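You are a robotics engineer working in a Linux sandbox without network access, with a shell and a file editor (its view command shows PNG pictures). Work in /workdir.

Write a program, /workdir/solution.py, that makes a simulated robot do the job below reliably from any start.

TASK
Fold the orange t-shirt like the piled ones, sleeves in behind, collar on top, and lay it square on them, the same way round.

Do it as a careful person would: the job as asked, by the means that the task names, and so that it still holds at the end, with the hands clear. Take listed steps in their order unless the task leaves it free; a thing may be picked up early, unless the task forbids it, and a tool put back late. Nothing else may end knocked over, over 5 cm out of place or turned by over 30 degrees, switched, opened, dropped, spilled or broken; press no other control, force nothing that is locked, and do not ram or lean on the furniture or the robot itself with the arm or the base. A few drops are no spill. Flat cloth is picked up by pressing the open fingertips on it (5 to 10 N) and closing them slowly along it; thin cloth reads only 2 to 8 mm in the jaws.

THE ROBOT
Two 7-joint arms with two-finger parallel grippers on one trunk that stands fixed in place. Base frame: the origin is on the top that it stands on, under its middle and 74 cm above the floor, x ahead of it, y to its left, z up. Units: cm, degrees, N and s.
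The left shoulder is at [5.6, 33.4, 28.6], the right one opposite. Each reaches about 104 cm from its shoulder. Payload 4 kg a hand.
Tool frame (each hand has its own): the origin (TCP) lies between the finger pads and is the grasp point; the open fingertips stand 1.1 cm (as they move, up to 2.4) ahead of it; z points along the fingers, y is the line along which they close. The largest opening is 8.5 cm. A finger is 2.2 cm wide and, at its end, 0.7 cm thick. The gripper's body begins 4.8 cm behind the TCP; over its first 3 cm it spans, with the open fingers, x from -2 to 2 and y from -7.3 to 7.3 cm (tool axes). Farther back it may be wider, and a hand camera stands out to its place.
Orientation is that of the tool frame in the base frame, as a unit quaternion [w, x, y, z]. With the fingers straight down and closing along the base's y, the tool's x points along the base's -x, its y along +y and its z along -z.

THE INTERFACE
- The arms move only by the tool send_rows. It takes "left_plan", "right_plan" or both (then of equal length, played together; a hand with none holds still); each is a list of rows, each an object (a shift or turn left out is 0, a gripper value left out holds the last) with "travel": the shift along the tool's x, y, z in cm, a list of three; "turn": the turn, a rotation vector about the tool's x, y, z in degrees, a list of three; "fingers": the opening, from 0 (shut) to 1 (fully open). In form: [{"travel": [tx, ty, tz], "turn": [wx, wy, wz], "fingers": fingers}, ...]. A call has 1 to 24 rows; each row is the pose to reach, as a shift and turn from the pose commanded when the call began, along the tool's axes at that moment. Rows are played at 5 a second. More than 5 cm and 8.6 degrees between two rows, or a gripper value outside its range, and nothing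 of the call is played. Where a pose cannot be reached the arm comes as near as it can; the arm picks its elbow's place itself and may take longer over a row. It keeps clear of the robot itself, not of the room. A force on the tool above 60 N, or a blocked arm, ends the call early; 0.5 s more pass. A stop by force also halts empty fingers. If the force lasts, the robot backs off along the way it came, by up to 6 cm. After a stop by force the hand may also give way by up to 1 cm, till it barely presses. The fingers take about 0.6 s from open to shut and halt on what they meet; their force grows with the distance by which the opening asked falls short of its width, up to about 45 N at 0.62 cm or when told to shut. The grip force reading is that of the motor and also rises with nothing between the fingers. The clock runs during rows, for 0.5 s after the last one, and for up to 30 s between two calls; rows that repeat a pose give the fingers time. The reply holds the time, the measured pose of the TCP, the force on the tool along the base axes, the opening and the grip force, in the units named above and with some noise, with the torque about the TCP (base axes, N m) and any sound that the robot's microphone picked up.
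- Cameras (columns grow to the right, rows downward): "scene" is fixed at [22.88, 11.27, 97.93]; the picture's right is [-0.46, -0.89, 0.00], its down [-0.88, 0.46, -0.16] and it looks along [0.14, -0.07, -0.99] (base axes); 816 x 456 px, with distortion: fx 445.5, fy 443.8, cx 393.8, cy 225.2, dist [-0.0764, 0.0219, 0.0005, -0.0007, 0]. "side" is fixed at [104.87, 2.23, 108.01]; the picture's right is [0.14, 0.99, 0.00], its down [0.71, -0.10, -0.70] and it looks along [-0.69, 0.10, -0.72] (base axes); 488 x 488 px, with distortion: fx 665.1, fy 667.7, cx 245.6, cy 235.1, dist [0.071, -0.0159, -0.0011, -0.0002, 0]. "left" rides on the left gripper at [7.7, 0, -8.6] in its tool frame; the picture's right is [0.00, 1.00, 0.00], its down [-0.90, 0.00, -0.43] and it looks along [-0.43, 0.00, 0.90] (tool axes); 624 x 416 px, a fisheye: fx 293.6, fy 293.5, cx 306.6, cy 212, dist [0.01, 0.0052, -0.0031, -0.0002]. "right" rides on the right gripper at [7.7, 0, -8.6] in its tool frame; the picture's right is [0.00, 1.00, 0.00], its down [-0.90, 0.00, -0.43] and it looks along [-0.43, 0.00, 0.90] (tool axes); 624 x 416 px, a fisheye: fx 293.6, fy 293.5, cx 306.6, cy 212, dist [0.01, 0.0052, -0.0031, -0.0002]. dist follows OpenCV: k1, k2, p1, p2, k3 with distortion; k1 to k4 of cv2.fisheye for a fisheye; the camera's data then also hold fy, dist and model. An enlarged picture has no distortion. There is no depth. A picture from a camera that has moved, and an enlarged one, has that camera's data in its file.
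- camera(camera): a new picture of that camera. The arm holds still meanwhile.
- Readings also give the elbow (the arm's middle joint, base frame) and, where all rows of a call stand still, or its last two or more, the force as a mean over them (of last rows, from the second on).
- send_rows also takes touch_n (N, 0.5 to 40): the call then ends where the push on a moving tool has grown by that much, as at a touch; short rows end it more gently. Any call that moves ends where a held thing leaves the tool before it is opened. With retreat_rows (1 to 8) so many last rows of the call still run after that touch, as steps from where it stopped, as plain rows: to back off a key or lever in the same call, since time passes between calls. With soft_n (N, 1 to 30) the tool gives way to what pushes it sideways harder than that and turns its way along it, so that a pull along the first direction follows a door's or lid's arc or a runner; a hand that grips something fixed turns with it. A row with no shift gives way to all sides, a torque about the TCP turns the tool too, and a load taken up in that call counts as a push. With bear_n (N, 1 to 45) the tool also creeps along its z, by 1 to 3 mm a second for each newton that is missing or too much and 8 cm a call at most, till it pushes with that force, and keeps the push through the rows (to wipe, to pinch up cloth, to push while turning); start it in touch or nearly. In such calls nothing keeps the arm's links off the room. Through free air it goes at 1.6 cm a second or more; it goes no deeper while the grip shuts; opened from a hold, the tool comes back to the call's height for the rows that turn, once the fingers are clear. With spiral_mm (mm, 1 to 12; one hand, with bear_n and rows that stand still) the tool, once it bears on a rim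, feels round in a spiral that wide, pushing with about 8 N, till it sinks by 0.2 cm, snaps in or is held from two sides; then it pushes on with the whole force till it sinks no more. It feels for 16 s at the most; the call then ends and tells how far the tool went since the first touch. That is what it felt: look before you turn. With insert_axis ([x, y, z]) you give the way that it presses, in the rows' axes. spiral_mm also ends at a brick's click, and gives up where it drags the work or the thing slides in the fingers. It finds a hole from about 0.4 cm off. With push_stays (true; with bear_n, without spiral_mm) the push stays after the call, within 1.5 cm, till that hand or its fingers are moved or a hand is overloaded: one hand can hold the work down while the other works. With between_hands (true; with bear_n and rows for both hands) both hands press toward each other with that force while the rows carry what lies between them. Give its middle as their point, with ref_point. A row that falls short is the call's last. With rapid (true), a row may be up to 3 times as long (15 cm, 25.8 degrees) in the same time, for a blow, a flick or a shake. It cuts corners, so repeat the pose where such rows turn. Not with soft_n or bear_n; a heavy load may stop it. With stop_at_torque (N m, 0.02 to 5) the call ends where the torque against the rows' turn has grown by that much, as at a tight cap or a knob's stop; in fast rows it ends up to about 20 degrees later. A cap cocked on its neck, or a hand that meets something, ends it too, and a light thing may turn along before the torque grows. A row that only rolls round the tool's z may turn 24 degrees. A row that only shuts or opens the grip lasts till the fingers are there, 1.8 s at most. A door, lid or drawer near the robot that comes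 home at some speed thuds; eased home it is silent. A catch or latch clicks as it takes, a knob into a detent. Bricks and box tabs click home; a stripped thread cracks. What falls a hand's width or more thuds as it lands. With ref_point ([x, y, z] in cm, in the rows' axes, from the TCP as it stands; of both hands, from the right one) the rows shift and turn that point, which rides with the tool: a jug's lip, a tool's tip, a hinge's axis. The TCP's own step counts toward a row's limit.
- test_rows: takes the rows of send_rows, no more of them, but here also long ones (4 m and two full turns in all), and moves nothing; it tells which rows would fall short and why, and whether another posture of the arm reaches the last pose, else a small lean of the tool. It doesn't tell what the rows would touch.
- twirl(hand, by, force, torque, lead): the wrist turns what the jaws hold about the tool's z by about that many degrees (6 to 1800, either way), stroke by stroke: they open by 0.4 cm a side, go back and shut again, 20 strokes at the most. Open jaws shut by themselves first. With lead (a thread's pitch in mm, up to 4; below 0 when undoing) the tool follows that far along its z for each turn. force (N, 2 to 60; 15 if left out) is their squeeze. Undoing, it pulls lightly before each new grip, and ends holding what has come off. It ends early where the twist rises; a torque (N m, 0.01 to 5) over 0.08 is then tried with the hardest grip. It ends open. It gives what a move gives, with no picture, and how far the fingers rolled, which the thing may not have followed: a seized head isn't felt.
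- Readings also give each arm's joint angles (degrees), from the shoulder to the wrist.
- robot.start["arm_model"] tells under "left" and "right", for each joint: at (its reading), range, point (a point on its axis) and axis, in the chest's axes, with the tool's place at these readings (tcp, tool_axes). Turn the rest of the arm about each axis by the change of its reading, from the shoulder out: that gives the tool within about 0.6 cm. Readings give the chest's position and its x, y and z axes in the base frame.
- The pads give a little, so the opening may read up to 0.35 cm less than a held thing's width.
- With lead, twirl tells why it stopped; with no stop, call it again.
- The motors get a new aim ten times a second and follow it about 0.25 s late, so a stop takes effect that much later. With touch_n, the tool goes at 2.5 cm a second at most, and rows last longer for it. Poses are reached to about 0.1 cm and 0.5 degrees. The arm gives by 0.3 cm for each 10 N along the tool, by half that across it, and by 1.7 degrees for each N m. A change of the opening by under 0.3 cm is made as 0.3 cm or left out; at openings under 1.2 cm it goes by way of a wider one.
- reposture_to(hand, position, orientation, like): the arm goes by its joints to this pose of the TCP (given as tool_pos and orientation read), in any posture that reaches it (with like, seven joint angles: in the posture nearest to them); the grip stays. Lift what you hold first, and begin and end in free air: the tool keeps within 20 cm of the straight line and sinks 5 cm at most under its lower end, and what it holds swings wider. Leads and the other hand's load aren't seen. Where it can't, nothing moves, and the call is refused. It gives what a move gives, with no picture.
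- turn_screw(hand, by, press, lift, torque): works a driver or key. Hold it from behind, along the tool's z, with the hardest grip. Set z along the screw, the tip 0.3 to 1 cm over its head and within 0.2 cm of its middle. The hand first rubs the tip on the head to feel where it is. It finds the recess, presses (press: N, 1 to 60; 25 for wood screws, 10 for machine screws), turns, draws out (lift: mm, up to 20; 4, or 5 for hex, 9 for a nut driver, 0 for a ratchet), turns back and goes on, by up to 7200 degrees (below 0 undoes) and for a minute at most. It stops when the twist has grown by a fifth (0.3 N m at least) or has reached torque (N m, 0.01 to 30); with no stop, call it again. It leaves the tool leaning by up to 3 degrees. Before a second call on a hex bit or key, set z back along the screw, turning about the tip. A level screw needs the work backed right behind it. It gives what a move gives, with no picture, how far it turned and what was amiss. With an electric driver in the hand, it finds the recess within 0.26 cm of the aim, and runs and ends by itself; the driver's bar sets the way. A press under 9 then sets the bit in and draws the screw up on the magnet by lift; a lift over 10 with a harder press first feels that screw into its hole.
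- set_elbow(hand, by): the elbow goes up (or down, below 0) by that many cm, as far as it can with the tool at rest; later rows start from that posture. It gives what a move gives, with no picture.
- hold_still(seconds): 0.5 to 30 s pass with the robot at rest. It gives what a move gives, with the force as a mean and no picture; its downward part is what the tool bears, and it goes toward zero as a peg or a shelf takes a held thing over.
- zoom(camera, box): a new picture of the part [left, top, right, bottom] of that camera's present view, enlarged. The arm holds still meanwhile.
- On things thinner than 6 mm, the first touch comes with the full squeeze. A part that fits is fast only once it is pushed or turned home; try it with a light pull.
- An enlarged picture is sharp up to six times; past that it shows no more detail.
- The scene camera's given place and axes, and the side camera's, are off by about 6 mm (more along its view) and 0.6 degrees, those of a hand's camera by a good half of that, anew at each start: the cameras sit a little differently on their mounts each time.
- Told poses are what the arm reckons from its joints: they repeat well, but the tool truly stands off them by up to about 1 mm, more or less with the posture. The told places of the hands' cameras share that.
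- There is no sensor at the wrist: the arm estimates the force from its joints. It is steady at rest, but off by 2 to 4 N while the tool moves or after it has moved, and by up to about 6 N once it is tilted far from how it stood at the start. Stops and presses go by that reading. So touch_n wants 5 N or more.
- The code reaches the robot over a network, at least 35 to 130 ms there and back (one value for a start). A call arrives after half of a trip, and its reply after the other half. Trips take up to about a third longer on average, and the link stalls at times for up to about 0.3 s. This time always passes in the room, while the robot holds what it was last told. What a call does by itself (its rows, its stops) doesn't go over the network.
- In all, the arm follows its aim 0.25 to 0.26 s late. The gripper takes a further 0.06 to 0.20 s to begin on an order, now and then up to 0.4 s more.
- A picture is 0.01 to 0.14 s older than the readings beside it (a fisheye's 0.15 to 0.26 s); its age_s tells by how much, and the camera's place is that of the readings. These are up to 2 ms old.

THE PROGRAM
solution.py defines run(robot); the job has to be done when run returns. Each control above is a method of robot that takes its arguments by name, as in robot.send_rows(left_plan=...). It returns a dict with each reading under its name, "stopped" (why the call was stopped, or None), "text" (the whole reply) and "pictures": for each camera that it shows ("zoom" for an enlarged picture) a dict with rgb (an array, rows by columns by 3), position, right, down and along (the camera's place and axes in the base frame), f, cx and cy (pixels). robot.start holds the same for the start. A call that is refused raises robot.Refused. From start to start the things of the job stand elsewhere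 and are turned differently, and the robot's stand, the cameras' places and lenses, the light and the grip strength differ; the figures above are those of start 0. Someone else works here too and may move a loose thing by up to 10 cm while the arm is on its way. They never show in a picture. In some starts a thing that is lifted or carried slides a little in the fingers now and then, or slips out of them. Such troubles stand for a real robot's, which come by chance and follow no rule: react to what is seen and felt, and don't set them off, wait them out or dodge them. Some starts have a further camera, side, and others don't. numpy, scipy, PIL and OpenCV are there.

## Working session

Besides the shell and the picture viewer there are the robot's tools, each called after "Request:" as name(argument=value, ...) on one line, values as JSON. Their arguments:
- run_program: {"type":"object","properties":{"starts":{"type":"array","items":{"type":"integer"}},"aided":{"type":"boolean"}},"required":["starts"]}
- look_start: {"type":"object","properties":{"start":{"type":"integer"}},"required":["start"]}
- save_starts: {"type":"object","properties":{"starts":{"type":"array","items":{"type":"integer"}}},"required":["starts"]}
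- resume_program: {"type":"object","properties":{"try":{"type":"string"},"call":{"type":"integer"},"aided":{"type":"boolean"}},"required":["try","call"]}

Start 0 reads:
time_s: 0.0
left_tool_pos: [45.29, 30.04, 30.64]
left_orientation: [0.001, 0.0, 1.0, -0.001]
left_force: [0.0, 0.0, 0.0]
left_torque: [0.0, 0.0, 0.0]
left_grip_width: 8.52
left_finger_force: 0.0
left_joint angles: [-43.4, 26.9, -71.5, 91.1, 25.8, 80.6, 149.5]
left_elbow: [18.8, 46.4, 66.4]
right_tool_pos: [45.17, -8.47, 28.49]
right_orientation: [0.0, 0.001, 1.0, 0.0]
right_force: [0.0, 0.0, 0.0]
right_torque: [0.0, 0.0, 0.0]
right_grip_width: 8.52
right_finger_force: 0.1
right_joint angles: [14.2, 24.6, -27.0, 82.1, 11.2, 75.9, 138.1]
right_elbow: [22.89, -29.31, 67.02]
chest position: [0.02, -0.01, 28.58]
chest axes: [[1.0, -0.0002, 0.0], [0.0002, 1.0, 0.0], [0.0, 0.0, 1.0]]
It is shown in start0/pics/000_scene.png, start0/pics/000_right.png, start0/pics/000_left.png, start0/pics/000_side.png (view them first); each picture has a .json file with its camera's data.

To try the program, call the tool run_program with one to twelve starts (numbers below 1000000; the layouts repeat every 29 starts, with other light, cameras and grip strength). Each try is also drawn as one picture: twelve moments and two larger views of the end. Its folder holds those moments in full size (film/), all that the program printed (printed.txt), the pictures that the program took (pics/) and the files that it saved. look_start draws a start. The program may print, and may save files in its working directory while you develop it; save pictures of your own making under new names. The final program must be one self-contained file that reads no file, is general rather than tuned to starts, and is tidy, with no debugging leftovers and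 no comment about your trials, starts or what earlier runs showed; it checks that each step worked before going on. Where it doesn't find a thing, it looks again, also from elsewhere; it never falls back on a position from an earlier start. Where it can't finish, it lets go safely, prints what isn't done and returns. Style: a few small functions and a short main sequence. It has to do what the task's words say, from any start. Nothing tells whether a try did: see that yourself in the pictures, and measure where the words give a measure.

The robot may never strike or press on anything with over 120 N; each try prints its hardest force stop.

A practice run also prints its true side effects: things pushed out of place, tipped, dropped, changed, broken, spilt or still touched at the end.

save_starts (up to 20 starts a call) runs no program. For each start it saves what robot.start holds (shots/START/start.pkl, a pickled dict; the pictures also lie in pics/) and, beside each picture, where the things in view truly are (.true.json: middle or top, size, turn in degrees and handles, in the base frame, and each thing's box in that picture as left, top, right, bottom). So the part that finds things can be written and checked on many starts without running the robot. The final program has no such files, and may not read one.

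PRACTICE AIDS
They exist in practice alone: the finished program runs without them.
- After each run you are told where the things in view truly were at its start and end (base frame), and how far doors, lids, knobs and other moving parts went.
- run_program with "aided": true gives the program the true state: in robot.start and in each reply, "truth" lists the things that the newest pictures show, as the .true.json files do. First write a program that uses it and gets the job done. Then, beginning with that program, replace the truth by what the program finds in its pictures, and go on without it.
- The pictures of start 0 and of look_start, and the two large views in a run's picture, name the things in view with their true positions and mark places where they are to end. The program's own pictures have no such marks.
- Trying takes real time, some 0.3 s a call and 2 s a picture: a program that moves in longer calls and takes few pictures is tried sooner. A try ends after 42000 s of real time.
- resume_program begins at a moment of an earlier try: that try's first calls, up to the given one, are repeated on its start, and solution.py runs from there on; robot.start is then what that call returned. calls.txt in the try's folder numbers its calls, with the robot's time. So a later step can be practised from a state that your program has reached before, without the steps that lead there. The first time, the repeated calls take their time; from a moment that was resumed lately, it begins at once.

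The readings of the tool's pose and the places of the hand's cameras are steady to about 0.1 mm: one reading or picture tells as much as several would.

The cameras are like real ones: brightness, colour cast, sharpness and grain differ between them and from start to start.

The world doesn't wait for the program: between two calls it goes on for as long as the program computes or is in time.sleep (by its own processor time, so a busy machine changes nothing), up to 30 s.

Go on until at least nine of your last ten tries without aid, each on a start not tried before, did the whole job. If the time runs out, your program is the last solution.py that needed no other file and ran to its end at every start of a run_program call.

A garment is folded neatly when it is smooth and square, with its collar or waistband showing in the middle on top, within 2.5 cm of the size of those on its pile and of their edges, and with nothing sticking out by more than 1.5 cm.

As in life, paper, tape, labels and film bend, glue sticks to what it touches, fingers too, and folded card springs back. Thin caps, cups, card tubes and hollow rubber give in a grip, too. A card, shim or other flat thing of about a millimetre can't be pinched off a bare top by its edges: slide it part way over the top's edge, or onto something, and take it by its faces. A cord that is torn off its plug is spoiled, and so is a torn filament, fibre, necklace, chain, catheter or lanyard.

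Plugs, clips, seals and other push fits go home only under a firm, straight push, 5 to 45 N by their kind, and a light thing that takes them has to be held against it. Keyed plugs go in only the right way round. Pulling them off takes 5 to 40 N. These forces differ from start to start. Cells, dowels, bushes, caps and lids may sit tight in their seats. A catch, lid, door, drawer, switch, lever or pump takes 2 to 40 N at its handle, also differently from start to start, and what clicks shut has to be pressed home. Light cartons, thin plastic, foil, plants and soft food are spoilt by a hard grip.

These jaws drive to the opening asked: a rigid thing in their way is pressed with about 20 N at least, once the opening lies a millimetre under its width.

```bash
cd /workdir; ls -laR . | head -50; cat start0/pics/*.json; nproc; free -g; python3 -V; pip list 2>/dev/null
```

```text
.:
total 16
drwxr-xr-x  4 agent agent 4096 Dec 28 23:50 .
drwxr-xr-x 22 root  root  4096 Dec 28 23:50 ..
drwxr-xr-x  2 agent agent 4096 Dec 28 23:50 pics
drwxr-xr-x  3 agent agent 4096 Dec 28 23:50 start0

./pics:
total 8
drwxr-xr-x 2 agent agent 4096 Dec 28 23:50 .
drwxr-xr-x 4 agent agent 4096 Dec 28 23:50 ..

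./start0:
total 12
drwxr-xr-x 3 agent agent 4096 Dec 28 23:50 .
drwxr-xr-x 4 agent agent 4096 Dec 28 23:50 ..
drwxr-xr-x 2 agent agent 4096 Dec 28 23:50 pics

./start0/pics:
total 1596
drwxr-xr-x 2 agent agent   4096 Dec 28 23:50 .
drwxr-xr-x 3 agent agent   4096 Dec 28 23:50 ..
-rw-r--r-- 1 agent agent    265 Jan  1  1970 000_left.json
-rw-r--r-- 1 agent agent 355918 Jan  1  1970 000_left.png
-rw-r--r-- 1 agent agent    265 Jan  1  1970 000_right.json
-rw-r--r-- 1 agent agent 394889 Jan  1  1970 000_right.png
-rw-r--r-- 1 agent agent    275 Jan  1  1970 000_scene.json
-rw-r--r-- 1 agent agent 503213 Jan  1  1970 000_scene.png
-rw-r--r-- 1 agent agent    274 Jan  1  1970 000_side.json
-rw-r--r-- 1 agent agent 351775 Jan  1  1970 000_side.png
{"position": [37.59, 30.08, 39.16], "right": [0.0001, 1.0, -0.0011], "down": [0.901, 0.0004, 0.4337], "along": [0.4337, -0.001, -0.901], "f": 293.6, "cx": 306.6, "cy": 212.0, "fy": 293.5, "dist": [0.01, 0.0052, -0.0031, -0.0002], "model": "fisheye", "age_s": 0.188}{"position": [37.54, -8.44, 37.15], "right": [0.0013, 1.0, 0.0009], "down": [0.902, -0.0015, 0.4318], "along": [0.4318, 0.0002, -0.902], "f": 293.6, "cx": 306.6, "cy": 212.0, "fy": 293.5, "dist": [0.01, 0.0052, -0.0031, -0.0002], "model": "fisheye", "age_s": 0.181}{"position": [22.88, 11.27, 97.93], "right": [-0.4611, -0.8874, 0.0], "down": [-0.8764, 0.4553, -0.1569], "along": [0.1392, -0.0723, -0.9876], "f": 445.5, "cx": 393.8, "cy": 225.2, "fy": 443.8, "dist": [-0.0764, 0.0219, 0.0005, -0.0007, 0], "model": "radial", "age_s": 0.082}{"position": [104.87, 2.23, 108.01], "right": [0.1387, 0.9903, 0.0], "down": [0.7112, -0.0996, -0.6959], "along": [-0.6892, 0.0965, -0.7181], "f": 665.1, "cx": 245.6, "cy": 235.1, "fy": 667.7, "dist": [0.071, -0.0159, -0.0011, -0.0002, 0], "model":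 "radial", "age_s": 0.078}2
               total        used        free      shared  buff/cache   available
Mem:               3           0           3           0           0           3
Swap:              0           0           0
Python 3.13.15
```

View /workdir/start0/pics/000_scene.png

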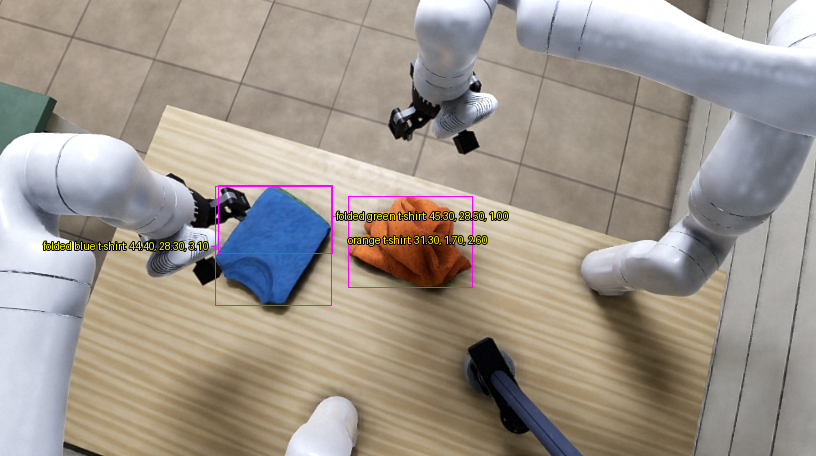

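View /workdir/start0/pics/000_side.png

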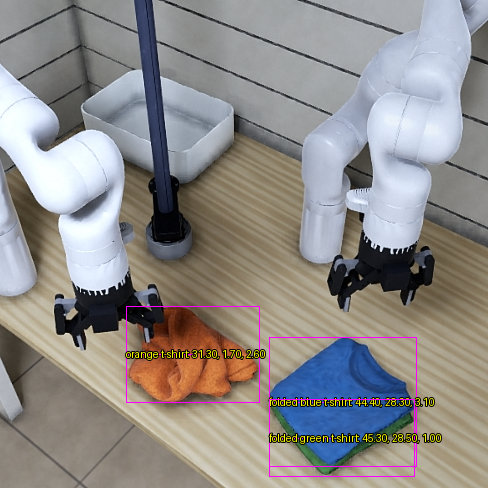

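View /workdir/start0/pics/000_left.png

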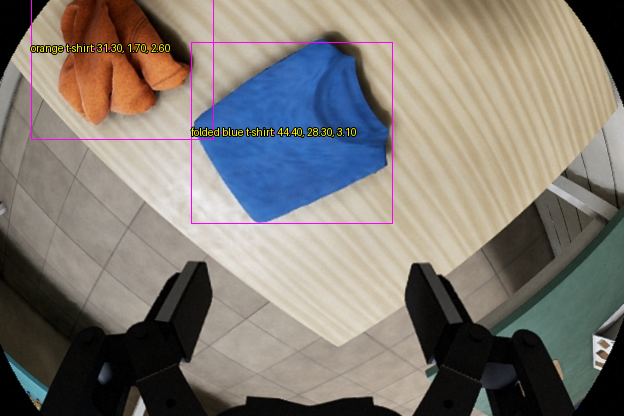

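View /workdir/start0/pics/000_right.png

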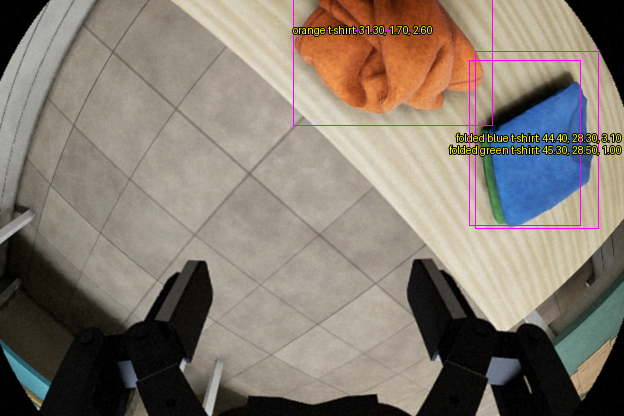

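Request:
save_starts(starts=[0,1,2,3,4,5,6,7,8,9,10,11,12,13,14,15,16,17,18,19])

```text
shots/0: start.pkl, pics/000_scene.true.json, pics/000_right.true.json, pics/000_left.true.json, pics/000_side.true.json
shots/1: start.pkl, pics/000_scene.true.json, pics/000_right.true.json, pics/000_left.true.json, pics/000_side.true.json
shots/2: start.pkl, pics/000_scene.true.json, pics/000_right.true.json, pics/000_left.true.json, pics/000_side.true.json
shots/3: start.pkl, pics/000_scene.true.json, pics/000_right.true.json, pics/000_left.true.json, pics/000_side.true.json
shots/4: start.pkl, pics/000_scene.true.json, pics/000_right.true.json, pics/000_left.true.json, pics/000_side.true.json
shots/5: start.pkl, pics/000_scene.true.json, pics/000_right.true.json, pics/000_left.true.json, pics/000_side.true.json
shots/6: start.pkl, pics/000_scene.true.json, pics/000_right.true.json, pics/000_left.true.json, pics/000_side.true.json
shots/7: start.pkl, pics/000_scene.true.json, pics/000_right.true.json, pics/000_left.true.json, pics/000_side.true.json
shots/8: start.pkl, pics/000_scene.true.json, pics/000_right.true.json, pics/000_left.true.json, pics/000_side.true.json
shots/9: start.pkl, pics/000_scene.true.json, pics/000_right.true.json, pics/000_left.true.json, pics/000_side.true.json
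shots/10: start.pkl, pics/000_scene.true.json, pics/000_right.true.json, pics/000_left.true.json, pics/000_side.true.json
shots/11: start.pkl, pics/000_scene.true.json, pics/000_right.true.json, pics/000_left.true.json, pics/000_side.true.json
shots/12: start.pkl, pics/000_scene.true.json, pics/000_right.true.json, pics/000_left.true.json, pics/000_side.true.json
shots/13: start.pkl, pics/000_scene.true.json, pics/000_right.true.json, pics/000_left.true.json, pics/000_side.true.json
shots/14: start.pkl, pics/000_scene.true.json, pics/000_right.true.json, pics/000_left.true.json, pics/000_side.true.json
shots/15: start.pkl, pics/000_scene.true.json, pics/000_right.true.json, pics/000_left.true.json, pics/000_side.true.json
shots/16: start.pkl, pics/000_scene.true.json, pics/000_right.true.json, pics/000_left.true.json, pics/000_side.true.json
shots/17: start.pkl, pics/000_scene.true.json, pics/000_right.true.json, pics/000_left.true.json, pics/000_side.true.json
shots/18: start.pkl, pics/000_scene.true.json, pics/000_right.true.json, pics/000_left.true.json, pics/000_side.true.json
shots/19: start.pkl, pics/000_scene.true.json, pics/000_right.true.json, pics/000_left.true.json, pics/000_side.true.json
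```

Request:
save_starts(starts=[20,21,22,23,24,25,26,27,28,29,30,31,32,33,34,35,36,37,38,39])

```text
shots/20: start.pkl, pics/000_scene.true.json, pics/000_right.true.json, pics/000_left.true.json, pics/000_side.true.json
shots/21: start.pkl, pics/000_scene.true.json, pics/000_right.true.json, pics/000_left.true.json, pics/000_side.true.json
shots/22: start.pkl, pics/000_scene.true.json, pics/000_right.true.json, pics/000_left.true.json, pics/000_side.true.json
shots/23: start.pkl, pics/000_scene.true.json, pics/000_right.true.json, pics/000_left.true.json, pics/000_side.true.json
shots/24: start.pkl, pics/000_scene.true.json, pics/000_right.true.json, pics/000_left.true.json, pics/000_side.true.json
shots/25: start.pkl, pics/000_scene.true.json, pics/000_right.true.json, pics/000_left.true.json, pics/000_side.true.json
shots/26: start.pkl, pics/000_scene.true.json, pics/000_right.true.json, pics/000_left.true.json, pics/000_side.true.json
shots/27: start.pkl, pics/000_scene.true.json, pics/000_right.true.json, pics/000_left.true.json, pics/000_side.true.json
shots/28: start.pkl, pics/000_scene.true.json, pics/000_right.true.json, pics/000_left.true.json, pics/000_side.true.json
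shots/29: start.pkl, pics/000_scene.true.json, pics/000_right.true.json, pics/000_left.true.json, pics/000_side.true.json
shots/30: start.pkl, pics/000_scene.true.json, pics/000_right.true.json, pics/000_left.true.json, pics/000_side.true.json
shots/31: start.pkl, pics/000_scene.true.json, pics/000_right.true.json, pics/000_left.true.json, pics/000_side.true.json
shots/32: start.pkl, pics/000_scene.true.json, pics/000_right.true.json, pics/000_left.true.json, pics/000_side.true.json
shots/33: start.pkl, pics/000_scene.true.json, pics/000_right.true.json, pics/000_left.true.json, pics/000_side.true.json
shots/34: start.pkl, pics/000_scene.true.json, pics/000_right.true.json, pics/000_left.true.json, pics/000_side.true.json
shots/35: start.pkl, pics/000_scene.true.json, pics/000_right.true.json, pics/000_left.true.json, pics/000_side.true.json
shots/36: start.pkl, pics/000_scene.true.json, pics/000_right.true.json, pics/000_left.true.json, pics/000_side.true.json
shots/37: start.pkl, pics/000_scene.true.json, pics/000_right.true.json, pics/000_left.true.json, pics/000_side.true.json
shots/38: start.pkl, pics/000_scene.true.json, pics/000_right.true.json, pics/000_left.true.json, pics/000_side.true.json
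shots/39: start.pkl, pics/000_scene.true.json, pics/000_right.true.json, pics/000_left.true.json, pics/000_side.true.json
```

```bash
cd /workdir; mkdir -p dev tmp; cat > dev/sheet.py <<'E'
import sys, cv2, numpy as np
def sheet(ims, cols, w=None, labels=None):
    if w: ims=[cv2.resize(i,(w,int(i.shape[0]*w/i.shape[1])),interpolation=cv2.INTER_AREA) for i in ims]
    H=max(i.shape[0] for i in ims); W=max(i.shape[1] for i in ims)
    rows=(len(ims)+cols-1)//cols
    out=np.zeros((rows*H,cols*W,3),np.uint8)
    for k,i in enumerate(ims):
        r,c=divmod(k,cols); out[r*H:r*H+i.shape[0],c*W:c*W+i.shape[1]]=i
        if labels: cv2.putText(out,str(labels[k]),(c*W+4,r*H+16),0,0.55,(0,0,0),3); cv2.putText(out,str(labels[k]),(c*W+4,r*H+16),0,0.55,(0,255,255),1)
    return out
if __name__=='__main__':
    out,cols,w=sys.argv[1],int(sys.argv[2]),int(sys.argv[3]); fs=sys.argv[4:]
    cv2.imwrite(out,sheet([cv2.imread(f) for f in fs],cols,w,[f.split('/')[-1][:-4] if 'shots' not in f else f.split('/')[1] for f in fs]))
E
python3 dev/sheet.py tmp/a.png 3 600 $(for i in $(seq 0 14); do echo shots/$i/pics/000_scene.png; done)
python3 dev/sheet.py tmp/b.png 3 600 $(for i in $(seq 15 29); do echo shots/$i/pics/000_scene.png; done)
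python3 - <<'E'
import pickle,json
s=pickle.load(open('shots/0/start.pkl','rb'))
for k,v in s.items():
    if k!='pictures': print(k,':',v)
print({k:(v if k!='rgb' else v.shape) for k,v in s['pictures']['scene'].items()})
for i in range(40):
    s=pickle.load(open(f'shots/{i}/start.pkl','rb'))
    t=json.load(open(f'shots/{i}/pics/000_scene.true.json'))
    print(i,list(s['pictures']),s['pictures']['scene']['position'],s['left_tool_pos'],s['right_tool_pos'])
    for th in t['things']: print('    ',th['name'],th['centre'],th.get('size'),th.get('yaw'),th.get('top_z'),th.get('lies_open'))
E
```

```text
stopped : None
text : time_s: 0.0
left_tool_pos: [45.29, 30.04, 30.64]
left_orientation: [0.001, 0.0, 1.0, -0.001]
left_force: [0.0, 0.0, 0.0]
left_torque: [0.0, 0.0, 0.0]
left_grip_width: 8.52
left_finger_force: 0.0
left_joint angles: [-43.4, 26.9, -71.5, 91.1, 25.8, 80.6, 149.5]
left_elbow: [18.8, 46.4, 66.4]
right_tool_pos: [45.17, -8.47, 28.49]
right_orientation: [0.0, 0.001, 1.0, 0.0]
right_force: [0.0, 0.0, 0.0]
right_torque: [0.0, 0.0, 0.0]
right_grip_width: 8.52
right_finger_force: 0.1
right_joint angles: [14.2, 24.6, -27.0, 82.1, 11.2, 75.9, 138.1]
right_elbow: [22.89, -29.31, 67.02]
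chest position: [0.02, -0.01, 28.58]
chest axes: [[1.0, -0.0002, 0.0], [0.0002, 1.0, 0.0], [0.0, 0.0, 1.0]]
time_s : 0.0
left_tool_pos : [45.29, 30.04, 30.64]
left_orientation : [0.001, 0.0, 1.0, -0.001]
left_force : [0.0, 0.0, 0.0]
left_torque : [0.0, 0.0, 0.0]
left_grip_width : 8.52
left_finger_force : 0.0
left_joint angles : [-43.4, 26.9, -71.5, 91.1, 25.8, 80.6, 149.5]
left_elbow : [18.8, 46.4, 66.4]
right_tool_pos : [45.17, -8.47, 28.49]
right_orientation : [0.0, 0.001, 1.0, 0.0]
right_force : [0.0, 0.0, 0.0]
right_torque : [0.0, 0.0, 0.0]
right_grip_width : 8.52
right_finger_force : 0.1
right_joint angles : [14.2, 24.6, -27.0, 82.1, 11.2, 75.9, 138.1]
right_elbow : [22.89, -29.31, 67.02]
chest position : [0.02, -0.01, 28.58]
chest axes : [[1.0, -0.0002, 0.0], [0.0002, 1.0, 0.0], [0.0, 0.0, 1.0]]
arm_model : {'left': {'at': [-43.37, 26.88, -71.52, 91.12, 25.76, 80.58, 149.47], 'range': [[-175.0, 175.0], [-126.0, 126.0], [-175.0, 175.0], [2.0, 145.0], [-175.0, 175.0], [-117.0, 117.0], [-175.0, 175.0]], 'point': [[6.0, 33.0, -12.83], [5.63, 33.39, 0.0], [12.11, 40.39, 18.77], [18.77, 46.4, 37.81], [36.24, 35.44, 34.73], [45.24, 30.11, 33.02], [45.27, 30.07, 16.28]], 'axis': [[0.0, 0.0, -1.0], [-0.6867, 0.727, 0.0], [0.3287, 0.3105, 0.8919], [0.3972, 0.8113, -0.4289], [0.8502, -0.5013, -0.1608], [0.5079, 0.8614, 0.0], [0.0024, -0.0014, -1.0]], 'slides': [False, False, False, False, False, False, False], 'tcp': [45.3, 30.05, 2.07], 'tool_axes': [[-1.0, -0.0002, -0.0024], [-0.0002, 1.0, -0.0014], [0.0024, -0.0014, -1.0]]}, 'right': {'at': [14.24, 24.61, -26.95, 82.09, 11.2, 75.94, 138.15], 'range': [[-175.0, 175.0], [-126.0, 126.0], [-175.0, 175.0], [2.0, 145.0], [-175.0, 175.0], [-117.0, 117.0], [-175.0, 175.0]], 'point': [[6.0, -33.0, -12.83], [6.13, -33.52, 0.0], [14.78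, -31.98, 19.13], [22.88, -29.34, 38.38], [37.56, -15.37, 33.44], [45.21, -8.51, 30.87], [45.19, -8.49, 14.13]], 'axis': [[0.0, 0.0, 1.0], [-0.2461, 0.9693, 0.0], [-0.4037, -0.1025, -0.9091], [-0.6187, 0.7626, 0.1888], [-0.7231, -0.6468, 0.2426], [-0.6666, 0.7454, 0.0003], [0.0, -0.0005, 1.0]], 'slides': [False, False, False, False, False, False, False], 'tcp': [45.19, -8.48, -0.08], 'tool_axes': [[-1.0, 0.0008, 0.0], [0.0008, 1.0, 0.0005], [0.0, 0.0005, -1.0]]}}
{'position': array([22.88, 11.27, 97.93]), 'right': array([-0.4611, -0.8874,  0.    ]), 'down': array([-0.8764,  0.4553, -0.1569]), 'along': array([ 0.1392, -0.0723, -0.9876]), 'f': 445.5, 'cx': 393.8, 'cy': 225.2, 'fy': 443.8, 'dist': array([-0.0764,  0.0219,  0.0005, -0.0007,  0.    ]), 'model': 'radial', 'age_s': 0.082, 'rgb': (456, 816, 3)}
0 ['scene', 'right', 'left', 'side'] [22.88 11.27 97.93] [45.29, 30.04, 30.64] [45.17, -8.47, 28.49]
     orange t-shirt [31.3, 1.7, 2.6] None None 7.3 0.24
     folded blue t-shirt [44.4, 28.3, 3.1] [18.9, 22.9, 2.1] 28.0 None None
     folded green t-shirt [45.3, 28.5, 1.0] [18.9, 22.9, 2.1] 26.0 None None
1 ['scene', 'right', 'left', 'side'] [ 76.91  11.27 124.55] [47.02, 27.21, 26.31] [45.0, -9.51, 28.91]
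     orange t-shirt [22.5, 6.5, 2.6] None None 7.3 0.24
     folded blue t-shirt [49.8, 30.4, 3.1] [18.9, 22.9, 2.1] 65.0 None None
     folded green t-shirt [50.1, 31.0, 1.0] [18.9, 22.9, 2.1] 63.0 None None
2 ['scene', 'right', 'left', 'side'] [ 21.38 -22.46  97.97] [54.31, -0.83, 29.52] [44.33, -47.75, 35.34]
     orange t-shirt [31.6, -11.7, 2.6] None None 7.3 0.24
     folded blue t-shirt [25.3, 12.2, 3.1] [18.9, 22.9, 2.1] 104.0 None None
     folded green t-shirt [25.1, 12.4, 1.0] [18.9, 22.9, 2.1] 101.0 None None
3 ['scene', 'right', 'left', 'side'] [ 2.15 -0.86 92.06] [43.52, 32.5, 33.19] [45.5, -6.87, 27.62]
     orange t-shirt [24.5, -1.1, 2.6] None None 7.3 0.24
     folded blue t-shirt [48.0, 39.6, 3.1] [18.9, 22.9, 2.1] 59.0 None None
     folded green t-shirt [48.0, 39.9, 1.0] [18.9, 22.9, 2.1] 56.0 None None
4 ['scene', 'right', 'left', 'side'] [ 13.04 -39.2  101.03] [45.8, -4.41, 36.48] [42.46, -63.51, 31.39]
     orange t-shirt [36.8, -22.8, 2.6] None None 7.3 0.24
     folded blue t-shirt [29.4, 9.0, 3.1] [18.9, 22.9, 2.1] 77.0 None None
     folded green t-shirt [29.8, 10.0, 1.0] [18.9, 22.9, 2.1] 74.0 None None
5 ['scene', 'right', 'left', 'side'] [ 21.78 -28.5   98.81] [45.94, -0.83, 36.52] [50.7, -49.82, 32.05]
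     orange t-shirt [31.9, -14.4, 2.6] None None 7.3 0.24
     folded blue t-shirt [34.2, 26.4, 3.1] [18.9, 22.9, 2.1] 98.0 None None
6 ['scene', 'right', 'left', 'side'] [  6.07   8.59 129.37] [46.01, 0.89, 36.55] [42.38, -53.59, 34.72]
     orange t-shirt [26.1, -9.5, 2.6] None None 7.3 0.24
     folded blue t-shirt [31.8, 19.8, 3.1] [18.9, 22.9, 2.1] 109.0 None None
     folded green t-shirt [31.5, 20.3, 1.0] [18.9, 22.9, 2.1] 106.0 None None
7 ['scene', 'right', 'left', 'side'] [20.22  1.04 98.62] [44.59, 31.04, 27.58] [49.87, -33.53, 27.56]
     orange t-shirt [34.7, 6.4, 2.6] None None 7.3 0.24
     folded blue t-shirt [52.8, 23.9, 3.1] [18.9, 22.9, 2.1] 33.0 None None
     folded green t-shirt [53.9, 24.4, 1.0] [18.9, 22.9, 2.1] 30.0 None None
8 ['scene', 'right', 'left', 'side'] [ 7.65  0.22 97.13] [50.93, 36.5, 33.53] [43.49, -14.89, 31.93]
     orange t-shirt [24.1, 0.4, 2.6] None None 7.3 0.24
     folded blue t-shirt [47.0, 35.2, 3.1] [18.9, 22.9, 2.1] 34.0 None None
     folded green t-shirt [48.1, 35.7, 1.0] [18.9, 22.9, 2.1] 31.0 None None
9 ['scene', 'right', 'left', 'side'] [ 3.48 -1.06 93.12] [41.34, 46.91, 29.98] [37.57, 1.65, 33.91]
     orange t-shirt [20.5, 15.7, 2.6] None None 7.3 0.24
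     folded blue t-shirt [25.1, -9.6, 3.1] [18.9, 22.9, 2.1] -68.0 None None
     white laundry tub [57.0, 67.0, 5.0] [34.0, 24.0, 10.0] -87.0 None None
     folded green t-shirt [25.3, -10.4, 1.0] [18.9, 22.9, 2.1] -70.0 None None
10 ['scene', 'right', 'left', 'side'] [19.39 -1.25 98.62] [51.13, 31.77, 26.51] [45.43, -7.04, 28.18]
     orange t-shirt [24.8, 2.9, 2.6] None None 7.3 0.24
     folded blue t-shirt [45.0, 41.2, 3.1] [18.9, 22.9, 2.1] 32.0 None None
     folded green t-shirt [46.0, 41.7, 1.0] [18.9, 22.9, 2.1] 29.0 None None
11 ['scene', 'right', 'left', 'side'] [16.56 -6.9  97.32] [44.01, 31.91, 28.33] [49.9, -33.51, 28.37]
     orange t-shirt [38.5, 6.5, 2.6] None None 7.3 0.24
     folded blue t-shirt [49.9, 36.8, 3.1] [18.9, 22.9, 2.1] 19.0 None None
     folded green t-shirt [50.5, 36.4, 1.0] [18.9, 22.9, 2.1] 17.0 None None
12 ['scene', 'right', 'left', 'side'] [  0.49  47.45 101.6 ] [44.98, 56.64, 27.95] [37.71, 0.12, 30.97]
     orange t-shirt [17.5, 6.9, 2.6] None None 7.3 0.24
     white laundry tub [57.0, 57.0, 5.0] [34.0, 24.0, 10.0] -87.0 None None
     folded blue t-shirt [25.6, -15.6, 3.1] [18.9, 22.9, 2.1] -75.0 None None
     folded green t-shirt [25.8, -15.8, 1.0] [18.9, 22.9, 2.1] -78.0 None None
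13 ['scene', 'right', 'left', 'side'] [ 2.62 -0.3  92.64] [46.08, 28.86, 33.91] [44.46, -11.7, 31.96]
     orange t-shirt [26.4, -2.6, 2.6] None None 7.3 0.24
     folded blue t-shirt [40.3, 36.6, 3.1] [18.9, 22.9, 2.1] 60.0 None None
     folded green t-shirt [40.3, 36.9, 1.0] [18.9, 22.9, 2.1] 57.0 None None
14 ['scene', 'right', 'left', 'side'] [16.7  -7.34 96.76] [45.67, 29.48, 27.0] [43.64, -14.55, 30.95]
     orange t-shirt [33.7, 3.2, 2.6] None None 7.3 0.24
     folded blue t-shirt [53.3, 26.5, 3.1] [18.9, 22.9, 2.1] 58.0 None None
     folded green t-shirt [53.3, 26.8, 1.0] [18.9, 22.9, 2.1] 55.0 None None
15 ['scene', 'right', 'left', 'side'] [  5.56 -23.55  95.74] [45.95, 0.1, 36.46] [42.5, -46.11, 35.58]
     orange t-shirt [28.1, -13.1, 2.6] None None 7.3 0.24
     folded blue t-shirt [29.7, 12.2, 3.1] [18.9, 22.9, 2.1] 59.0 None None
     folded green t-shirt [30.5, 12.4, 1.0] [18.9, 22.9, 2.1] 56.0 None None
16 ['scene', 'right', 'left', 'side'] [64.85  3.46 93.12] [43.31, 32.83, 33.04] [44.46, -11.79, 33.19]
     orange t-shirt [30.5, 3.2, 2.6] None None 7.3 0.24
     folded blue t-shirt [42.8, 29.8, 3.1] [18.9, 22.9, 2.1] 16.0 None None
     folded green t-shirt [43.4, 29.4, 1.0] [18.9, 22.9, 2.1] 14.0 None None
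17 ['scene', 'right', 'left', 'side'] [  6.49 -10.24 129.61] [46.07, 28.79, 30.4] [45.0, -9.61, 29.49]
     orange t-shirt [20.7, 5.7, 2.6] None None 7.3 0.24
     folded blue t-shirt [42.3, 26.2, 3.1] [18.9, 22.9, 2.1] 41.0 None None
     folded green t-shirt [43.3, 26.9, 1.0] [18.9, 22.9, 2.1] 38.0 None None
18 ['scene', 'right', 'left', 'side'] [ 11.62 -36.79 100.89] [45.91, 2.56, 36.46] [50.35, -59.18, 27.12]
     orange t-shirt [30.5, -17.9, 2.6] None None 7.3 0.24
     folded blue t-shirt [30.2, 18.7, 3.1] [18.9, 22.9, 2.1] 88.0 None None
     folded green t-shirt [30.4, 19.8, 1.0] [18.9, 22.9, 2.1] 86.0 None None
19 ['scene', 'right', 'left', 'side'] [ 7.59 16.88 93.84] [46.52, 28.07, 28.74] [44.72, -10.65, 31.34]
     orange t-shirt [27.9, -2.4, 2.6] None None 7.3 0.24
     folded blue t-shirt [39.2, 34.5, 3.1] [18.9, 22.9, 2.1] 50.0 None None
     folded green t-shirt [39.5, 35.0, 1.0] [18.9, 22.9, 2.1] 48.0 None None
20 ['scene', 'right', 'left', 'side'] [ 52.53 -29.1   96.28] [54.25, -2.5, 27.94] [48.06, -52.73, 28.96]
     orange t-shirt [33.8, -22.9, 2.6] None None 7.3 0.24
     folded blue t-shirt [30.6, 22.8, 3.1] [18.9, 22.9, 2.1] 87.0 None None
     folded green t-shirt [30.8, 24.0, 1.0] [18.9, 22.9, 2.1] 84.0 None None
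21 ['scene', 'right', 'left', 'side'] [ -7.76 -28.51 131.09] [45.85, -3.63, 36.49] [43.51, -61.37, 25.88]
     orange t-shirt [32.6, -29.3, 2.6] None None 7.3 0.24
     folded blue t-shirt [25.3, 6.5, 3.1] [18.9, 22.9, 2.1] 90.0 None None
     folded green t-shirt [25.4, 7.4, 1.0] [18.9, 22.9, 2.1] 88.0 None None
22 ['scene', 'right', 'left', 'side'] [  3.36 -31.22  93.26] [45.81, -4.15, 36.45] [46.32, -46.17, 33.58]
     orange t-shirt [31.7, -10.6, 2.6] None None 7.3 0.23
     folded blue t-shirt [23.0, 12.8, 3.1] [18.9, 22.9, 2.1] 123.0 None None
23 ['scene', 'right', 'left', 'side'] [ 51.15 -15.45  94.89] [45.96, 1.27, 36.48] [43.47, -46.16, 34.28]
     orange t-shirt [33.9, -16.0, 2.6] None None 7.3 0.24
     folded blue t-shirt [23.1, 11.6, 3.1] [18.9, 22.9, 2.1] 61.0 None None
     folded green t-shirt [23.8, 11.8, 1.0] [18.9, 22.9, 2.1] 59.0 None None
24 ['scene', 'right', 'left', 'side'] [64.24 14.44 89.  ] [42.27, 40.86, 33.54] [37.58, -0.35, 35.79]
     orange t-shirt [32.1, 5.0, 2.6] None None 7.3 0.24
     folded blue t-shirt [47.9, 42.4, 3.1] [18.9, 22.9, 2.1] 19.0 None None
     folded green t-shirt [48.5, 42.0, 1.0] [18.9, 22.9, 2.1] 16.0 None None
25 ['scene', 'right', 'left', 'side'] [  7.57 -37.04 101.16] [45.91, 2.05, 36.58] [46.41, -59.24, 28.48]
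     orange t-shirt [31.1, -17.5, 2.6] None None 7.3 0.24
     folded blue t-shirt [29.6, 22.6, 3.1] [18.9, 22.9, 2.1] 90.0 None None
     folded green t-shirt [29.7, 23.5, 1.0] [18.9, 22.9, 2.1] 87.0 None None
26 ['scene', 'right', 'left', 'side'] [ -2.17 -40.46  94.65] [36.88, -7.26, 35.28] [42.13, -62.3, 26.21]
     orange t-shirt [26.9, -18.6, 2.6] None None 7.3 0.24
     folded blue t-shirt [23.7, 5.8, 3.1] [18.9, 22.9, 2.1] 64.0 None None
     folded green t-shirt [24.4, 6.0, 1.0] [18.9, 22.9, 2.1] 61.0 None None
27 ['scene', 'right', 'left', 'side'] [  5.52 -22.44  93.68] [45.7, -4.89, 36.5] [40.66, -45.86, 30.89]
     orange t-shirt [27.0, -9.3, 2.6] None None 7.3 0.24
     folded blue t-shirt [22.6, 12.7, 3.1] [18.9, 22.9, 2.1] 111.0 None None
28 ['scene', 'right', 'left', 'side'] [ 9.8   4.68 93.07] [39.79, 23.04, 33.04] [44.79, -10.31, 27.46]
     orange t-shirt [21.0, 1.3, 2.6] None None 7.3 0.24
     folded blue t-shirt [46.0, 27.8, 3.1] [18.9, 22.9, 2.1] 28.0 None None
     folded green t-shirt [46.9, 28.0, 1.0] [18.9, 22.9, 2.1] 26.0 None None
29 ['scene', 'right', 'left', 'side'] [ 8.51  9.71 94.63] [47.8, 25.86, 27.37] [44.67, -10.69, 30.88]
     orange t-shirt [31.3, 1.7, 2.6] None None 7.3 0.24
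     folded blue t-shirt [44.4, 28.3, 3.1] [18.9, 22.9, 2.1] 28.0 None None
     folded green t-shirt [45.3, 28.5, 1.0] [18.9, 22.9, 2.1] 26.0 None None
30 ['scene', 'right', 'left', 'side'] [ 41.56  15.93 100.56] [47.88, 34.28, 26.32] [43.81, -13.93, 31.91]
     orange t-shirt [22.5, 6.5, 2.6] None None 7.3 0.24
     folded blue t-shirt [49.8, 30.3, 3.1] [18.9, 22.9, 2.1] 65.0 None None
     folded green t-shirt [50.1, 30.9, 1.0] [18.9, 22.9, 2.1] 63.0 None None
31 ['scene', 'right', 'left', 'side'] [ -2.72 -41.54  92.58] [45.58, -5.97, 36.54] [44.03, -54.68, 31.29]
     orange t-shirt [31.6, -11.7, 2.6] None None 7.3 0.24
     folded blue t-shirt [25.3, 12.2, 3.1] [18.9, 22.9, 2.1] 104.0 None None
     folded green t-shirt [25.1, 12.4, 1.0] [18.9, 22.9, 2.1] 101.0 None None
32 ['scene', 'right', 'left', 'side'] [ -9.64  16.33 127.38] [49.25, 37.65, 35.64] [45.45, -7.14, 36.44]
     orange t-shirt [24.5, -1.0, 2.6] None None 7.3 0.24
     folded blue t-shirt [48.0, 39.6, 3.1] [18.9, 22.9, 2.1] 59.0 None None
     folded green t-shirt [48.0, 39.9, 1.0] [18.9, 22.9, 2.1] 56.0 None None
33 ['scene', 'right', 'left', 'side'] [  6.87 -37.85  98.57] [45.95, -2.09, 36.48] [42.37, -57.66, 27.3]
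     orange t-shirt [36.8, -22.8, 2.6] None None 7.3 0.24
     folded blue t-shirt [29.4, 9.0, 3.1] [18.9, 22.9, 2.1] 77.0 None None
     folded green t-shirt [29.8, 10.0, 1.0] [18.9, 22.9, 2.1] 74.0 None None
34 ['scene', 'right', 'left', 'side'] [ 16.15 -15.57  98.91] [54.17, 4.24, 29.66] [48.93, -47.37, 32.2]
     orange t-shirt [31.9, -14.4, 2.6] None None 7.3 0.24
     folded blue t-shirt [34.2, 26.4, 3.1] [18.9, 22.9, 2.1] 98.0 None None
     folded green t-shirt [34.0, 26.7, 1.0] [18.9, 22.9, 2.1] 96.0 None None
35 ['scene', 'right', 'left', 'side'] [ 17.02 -16.06  99.04] [54.34, -0.17, 29.4] [41.24, -52.92, 30.92]
     orange t-shirt [26.1, -9.5, 2.6] None None 7.3 0.24
     folded blue t-shirt [31.8, 19.8, 3.1] [18.9, 22.9, 2.1] 109.0 None None
     folded green t-shirt [31.5, 20.3, 1.0] [18.9, 22.9, 2.1] 106.0 None None
36 ['scene', 'right', 'left', 'side'] [ 2.292e+01 -8.000e-02  9.910e+01] [47.8, 25.99, 27.23] [49.92, -33.45, 27.26]
     orange t-shirt [34.7, 6.4, 2.6] None None 7.3 0.24
     folded blue t-shirt [52.8, 23.9, 3.1] [18.9, 22.9, 2.1] 33.0 None None
     folded green t-shirt [53.9, 24.4, 1.0] [18.9, 22.9, 2.1] 30.0 None None
37 ['scene', 'right', 'left', 'side'] [24.75 -7.46 99.68] [52.89, 33.66, 27.57] [44.88, -10.21, 26.76]
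     orange t-shirt [24.1, 0.4, 2.6] None None 7.3 0.24
     folded blue t-shirt [47.0, 35.2, 3.1] [18.9, 22.9, 2.1] 34.0 None None
     folded green t-shirt [48.1, 35.7, 1.0] [18.9, 22.9, 2.1] 31.0 None None
38 ['scene', 'right', 'left', 'side'] [-4.94  8.77 95.89] [43.38, 54.75, 26.28] [37.26, 5.06, 23.54]
     orange t-shirt [20.5, 15.7, 2.6] None None 7.3 0.24
     folded blue t-shirt [25.1, -9.6, 3.1] [18.9, 22.9, 2.1] -68.0 None None
     white laundry tub [57.0, 67.0, 5.0] [34.0, 24.0, 10.0] -87.0 None None
     folded green t-shirt [25.3, -10.4, 1.0] [18.9, 22.9, 2.1] -70.0 None None
39 ['scene', 'right', 'left', 'side'] [16.65  3.32 97.62] [45.12, 30.33, 28.54] [43.94, -13.48, 34.12]
     orange t-shirt [24.8, 2.9, 2.6] None None 7.3 0.24
     folded blue t-shirt [45.0, 41.2, 3.1] [18.9, 22.9, 2.1] 32.0 None None
     folded green t-shirt [46.0, 41.7, 1.0] [18.9, 22.9, 2.1] 29.0 None None
```

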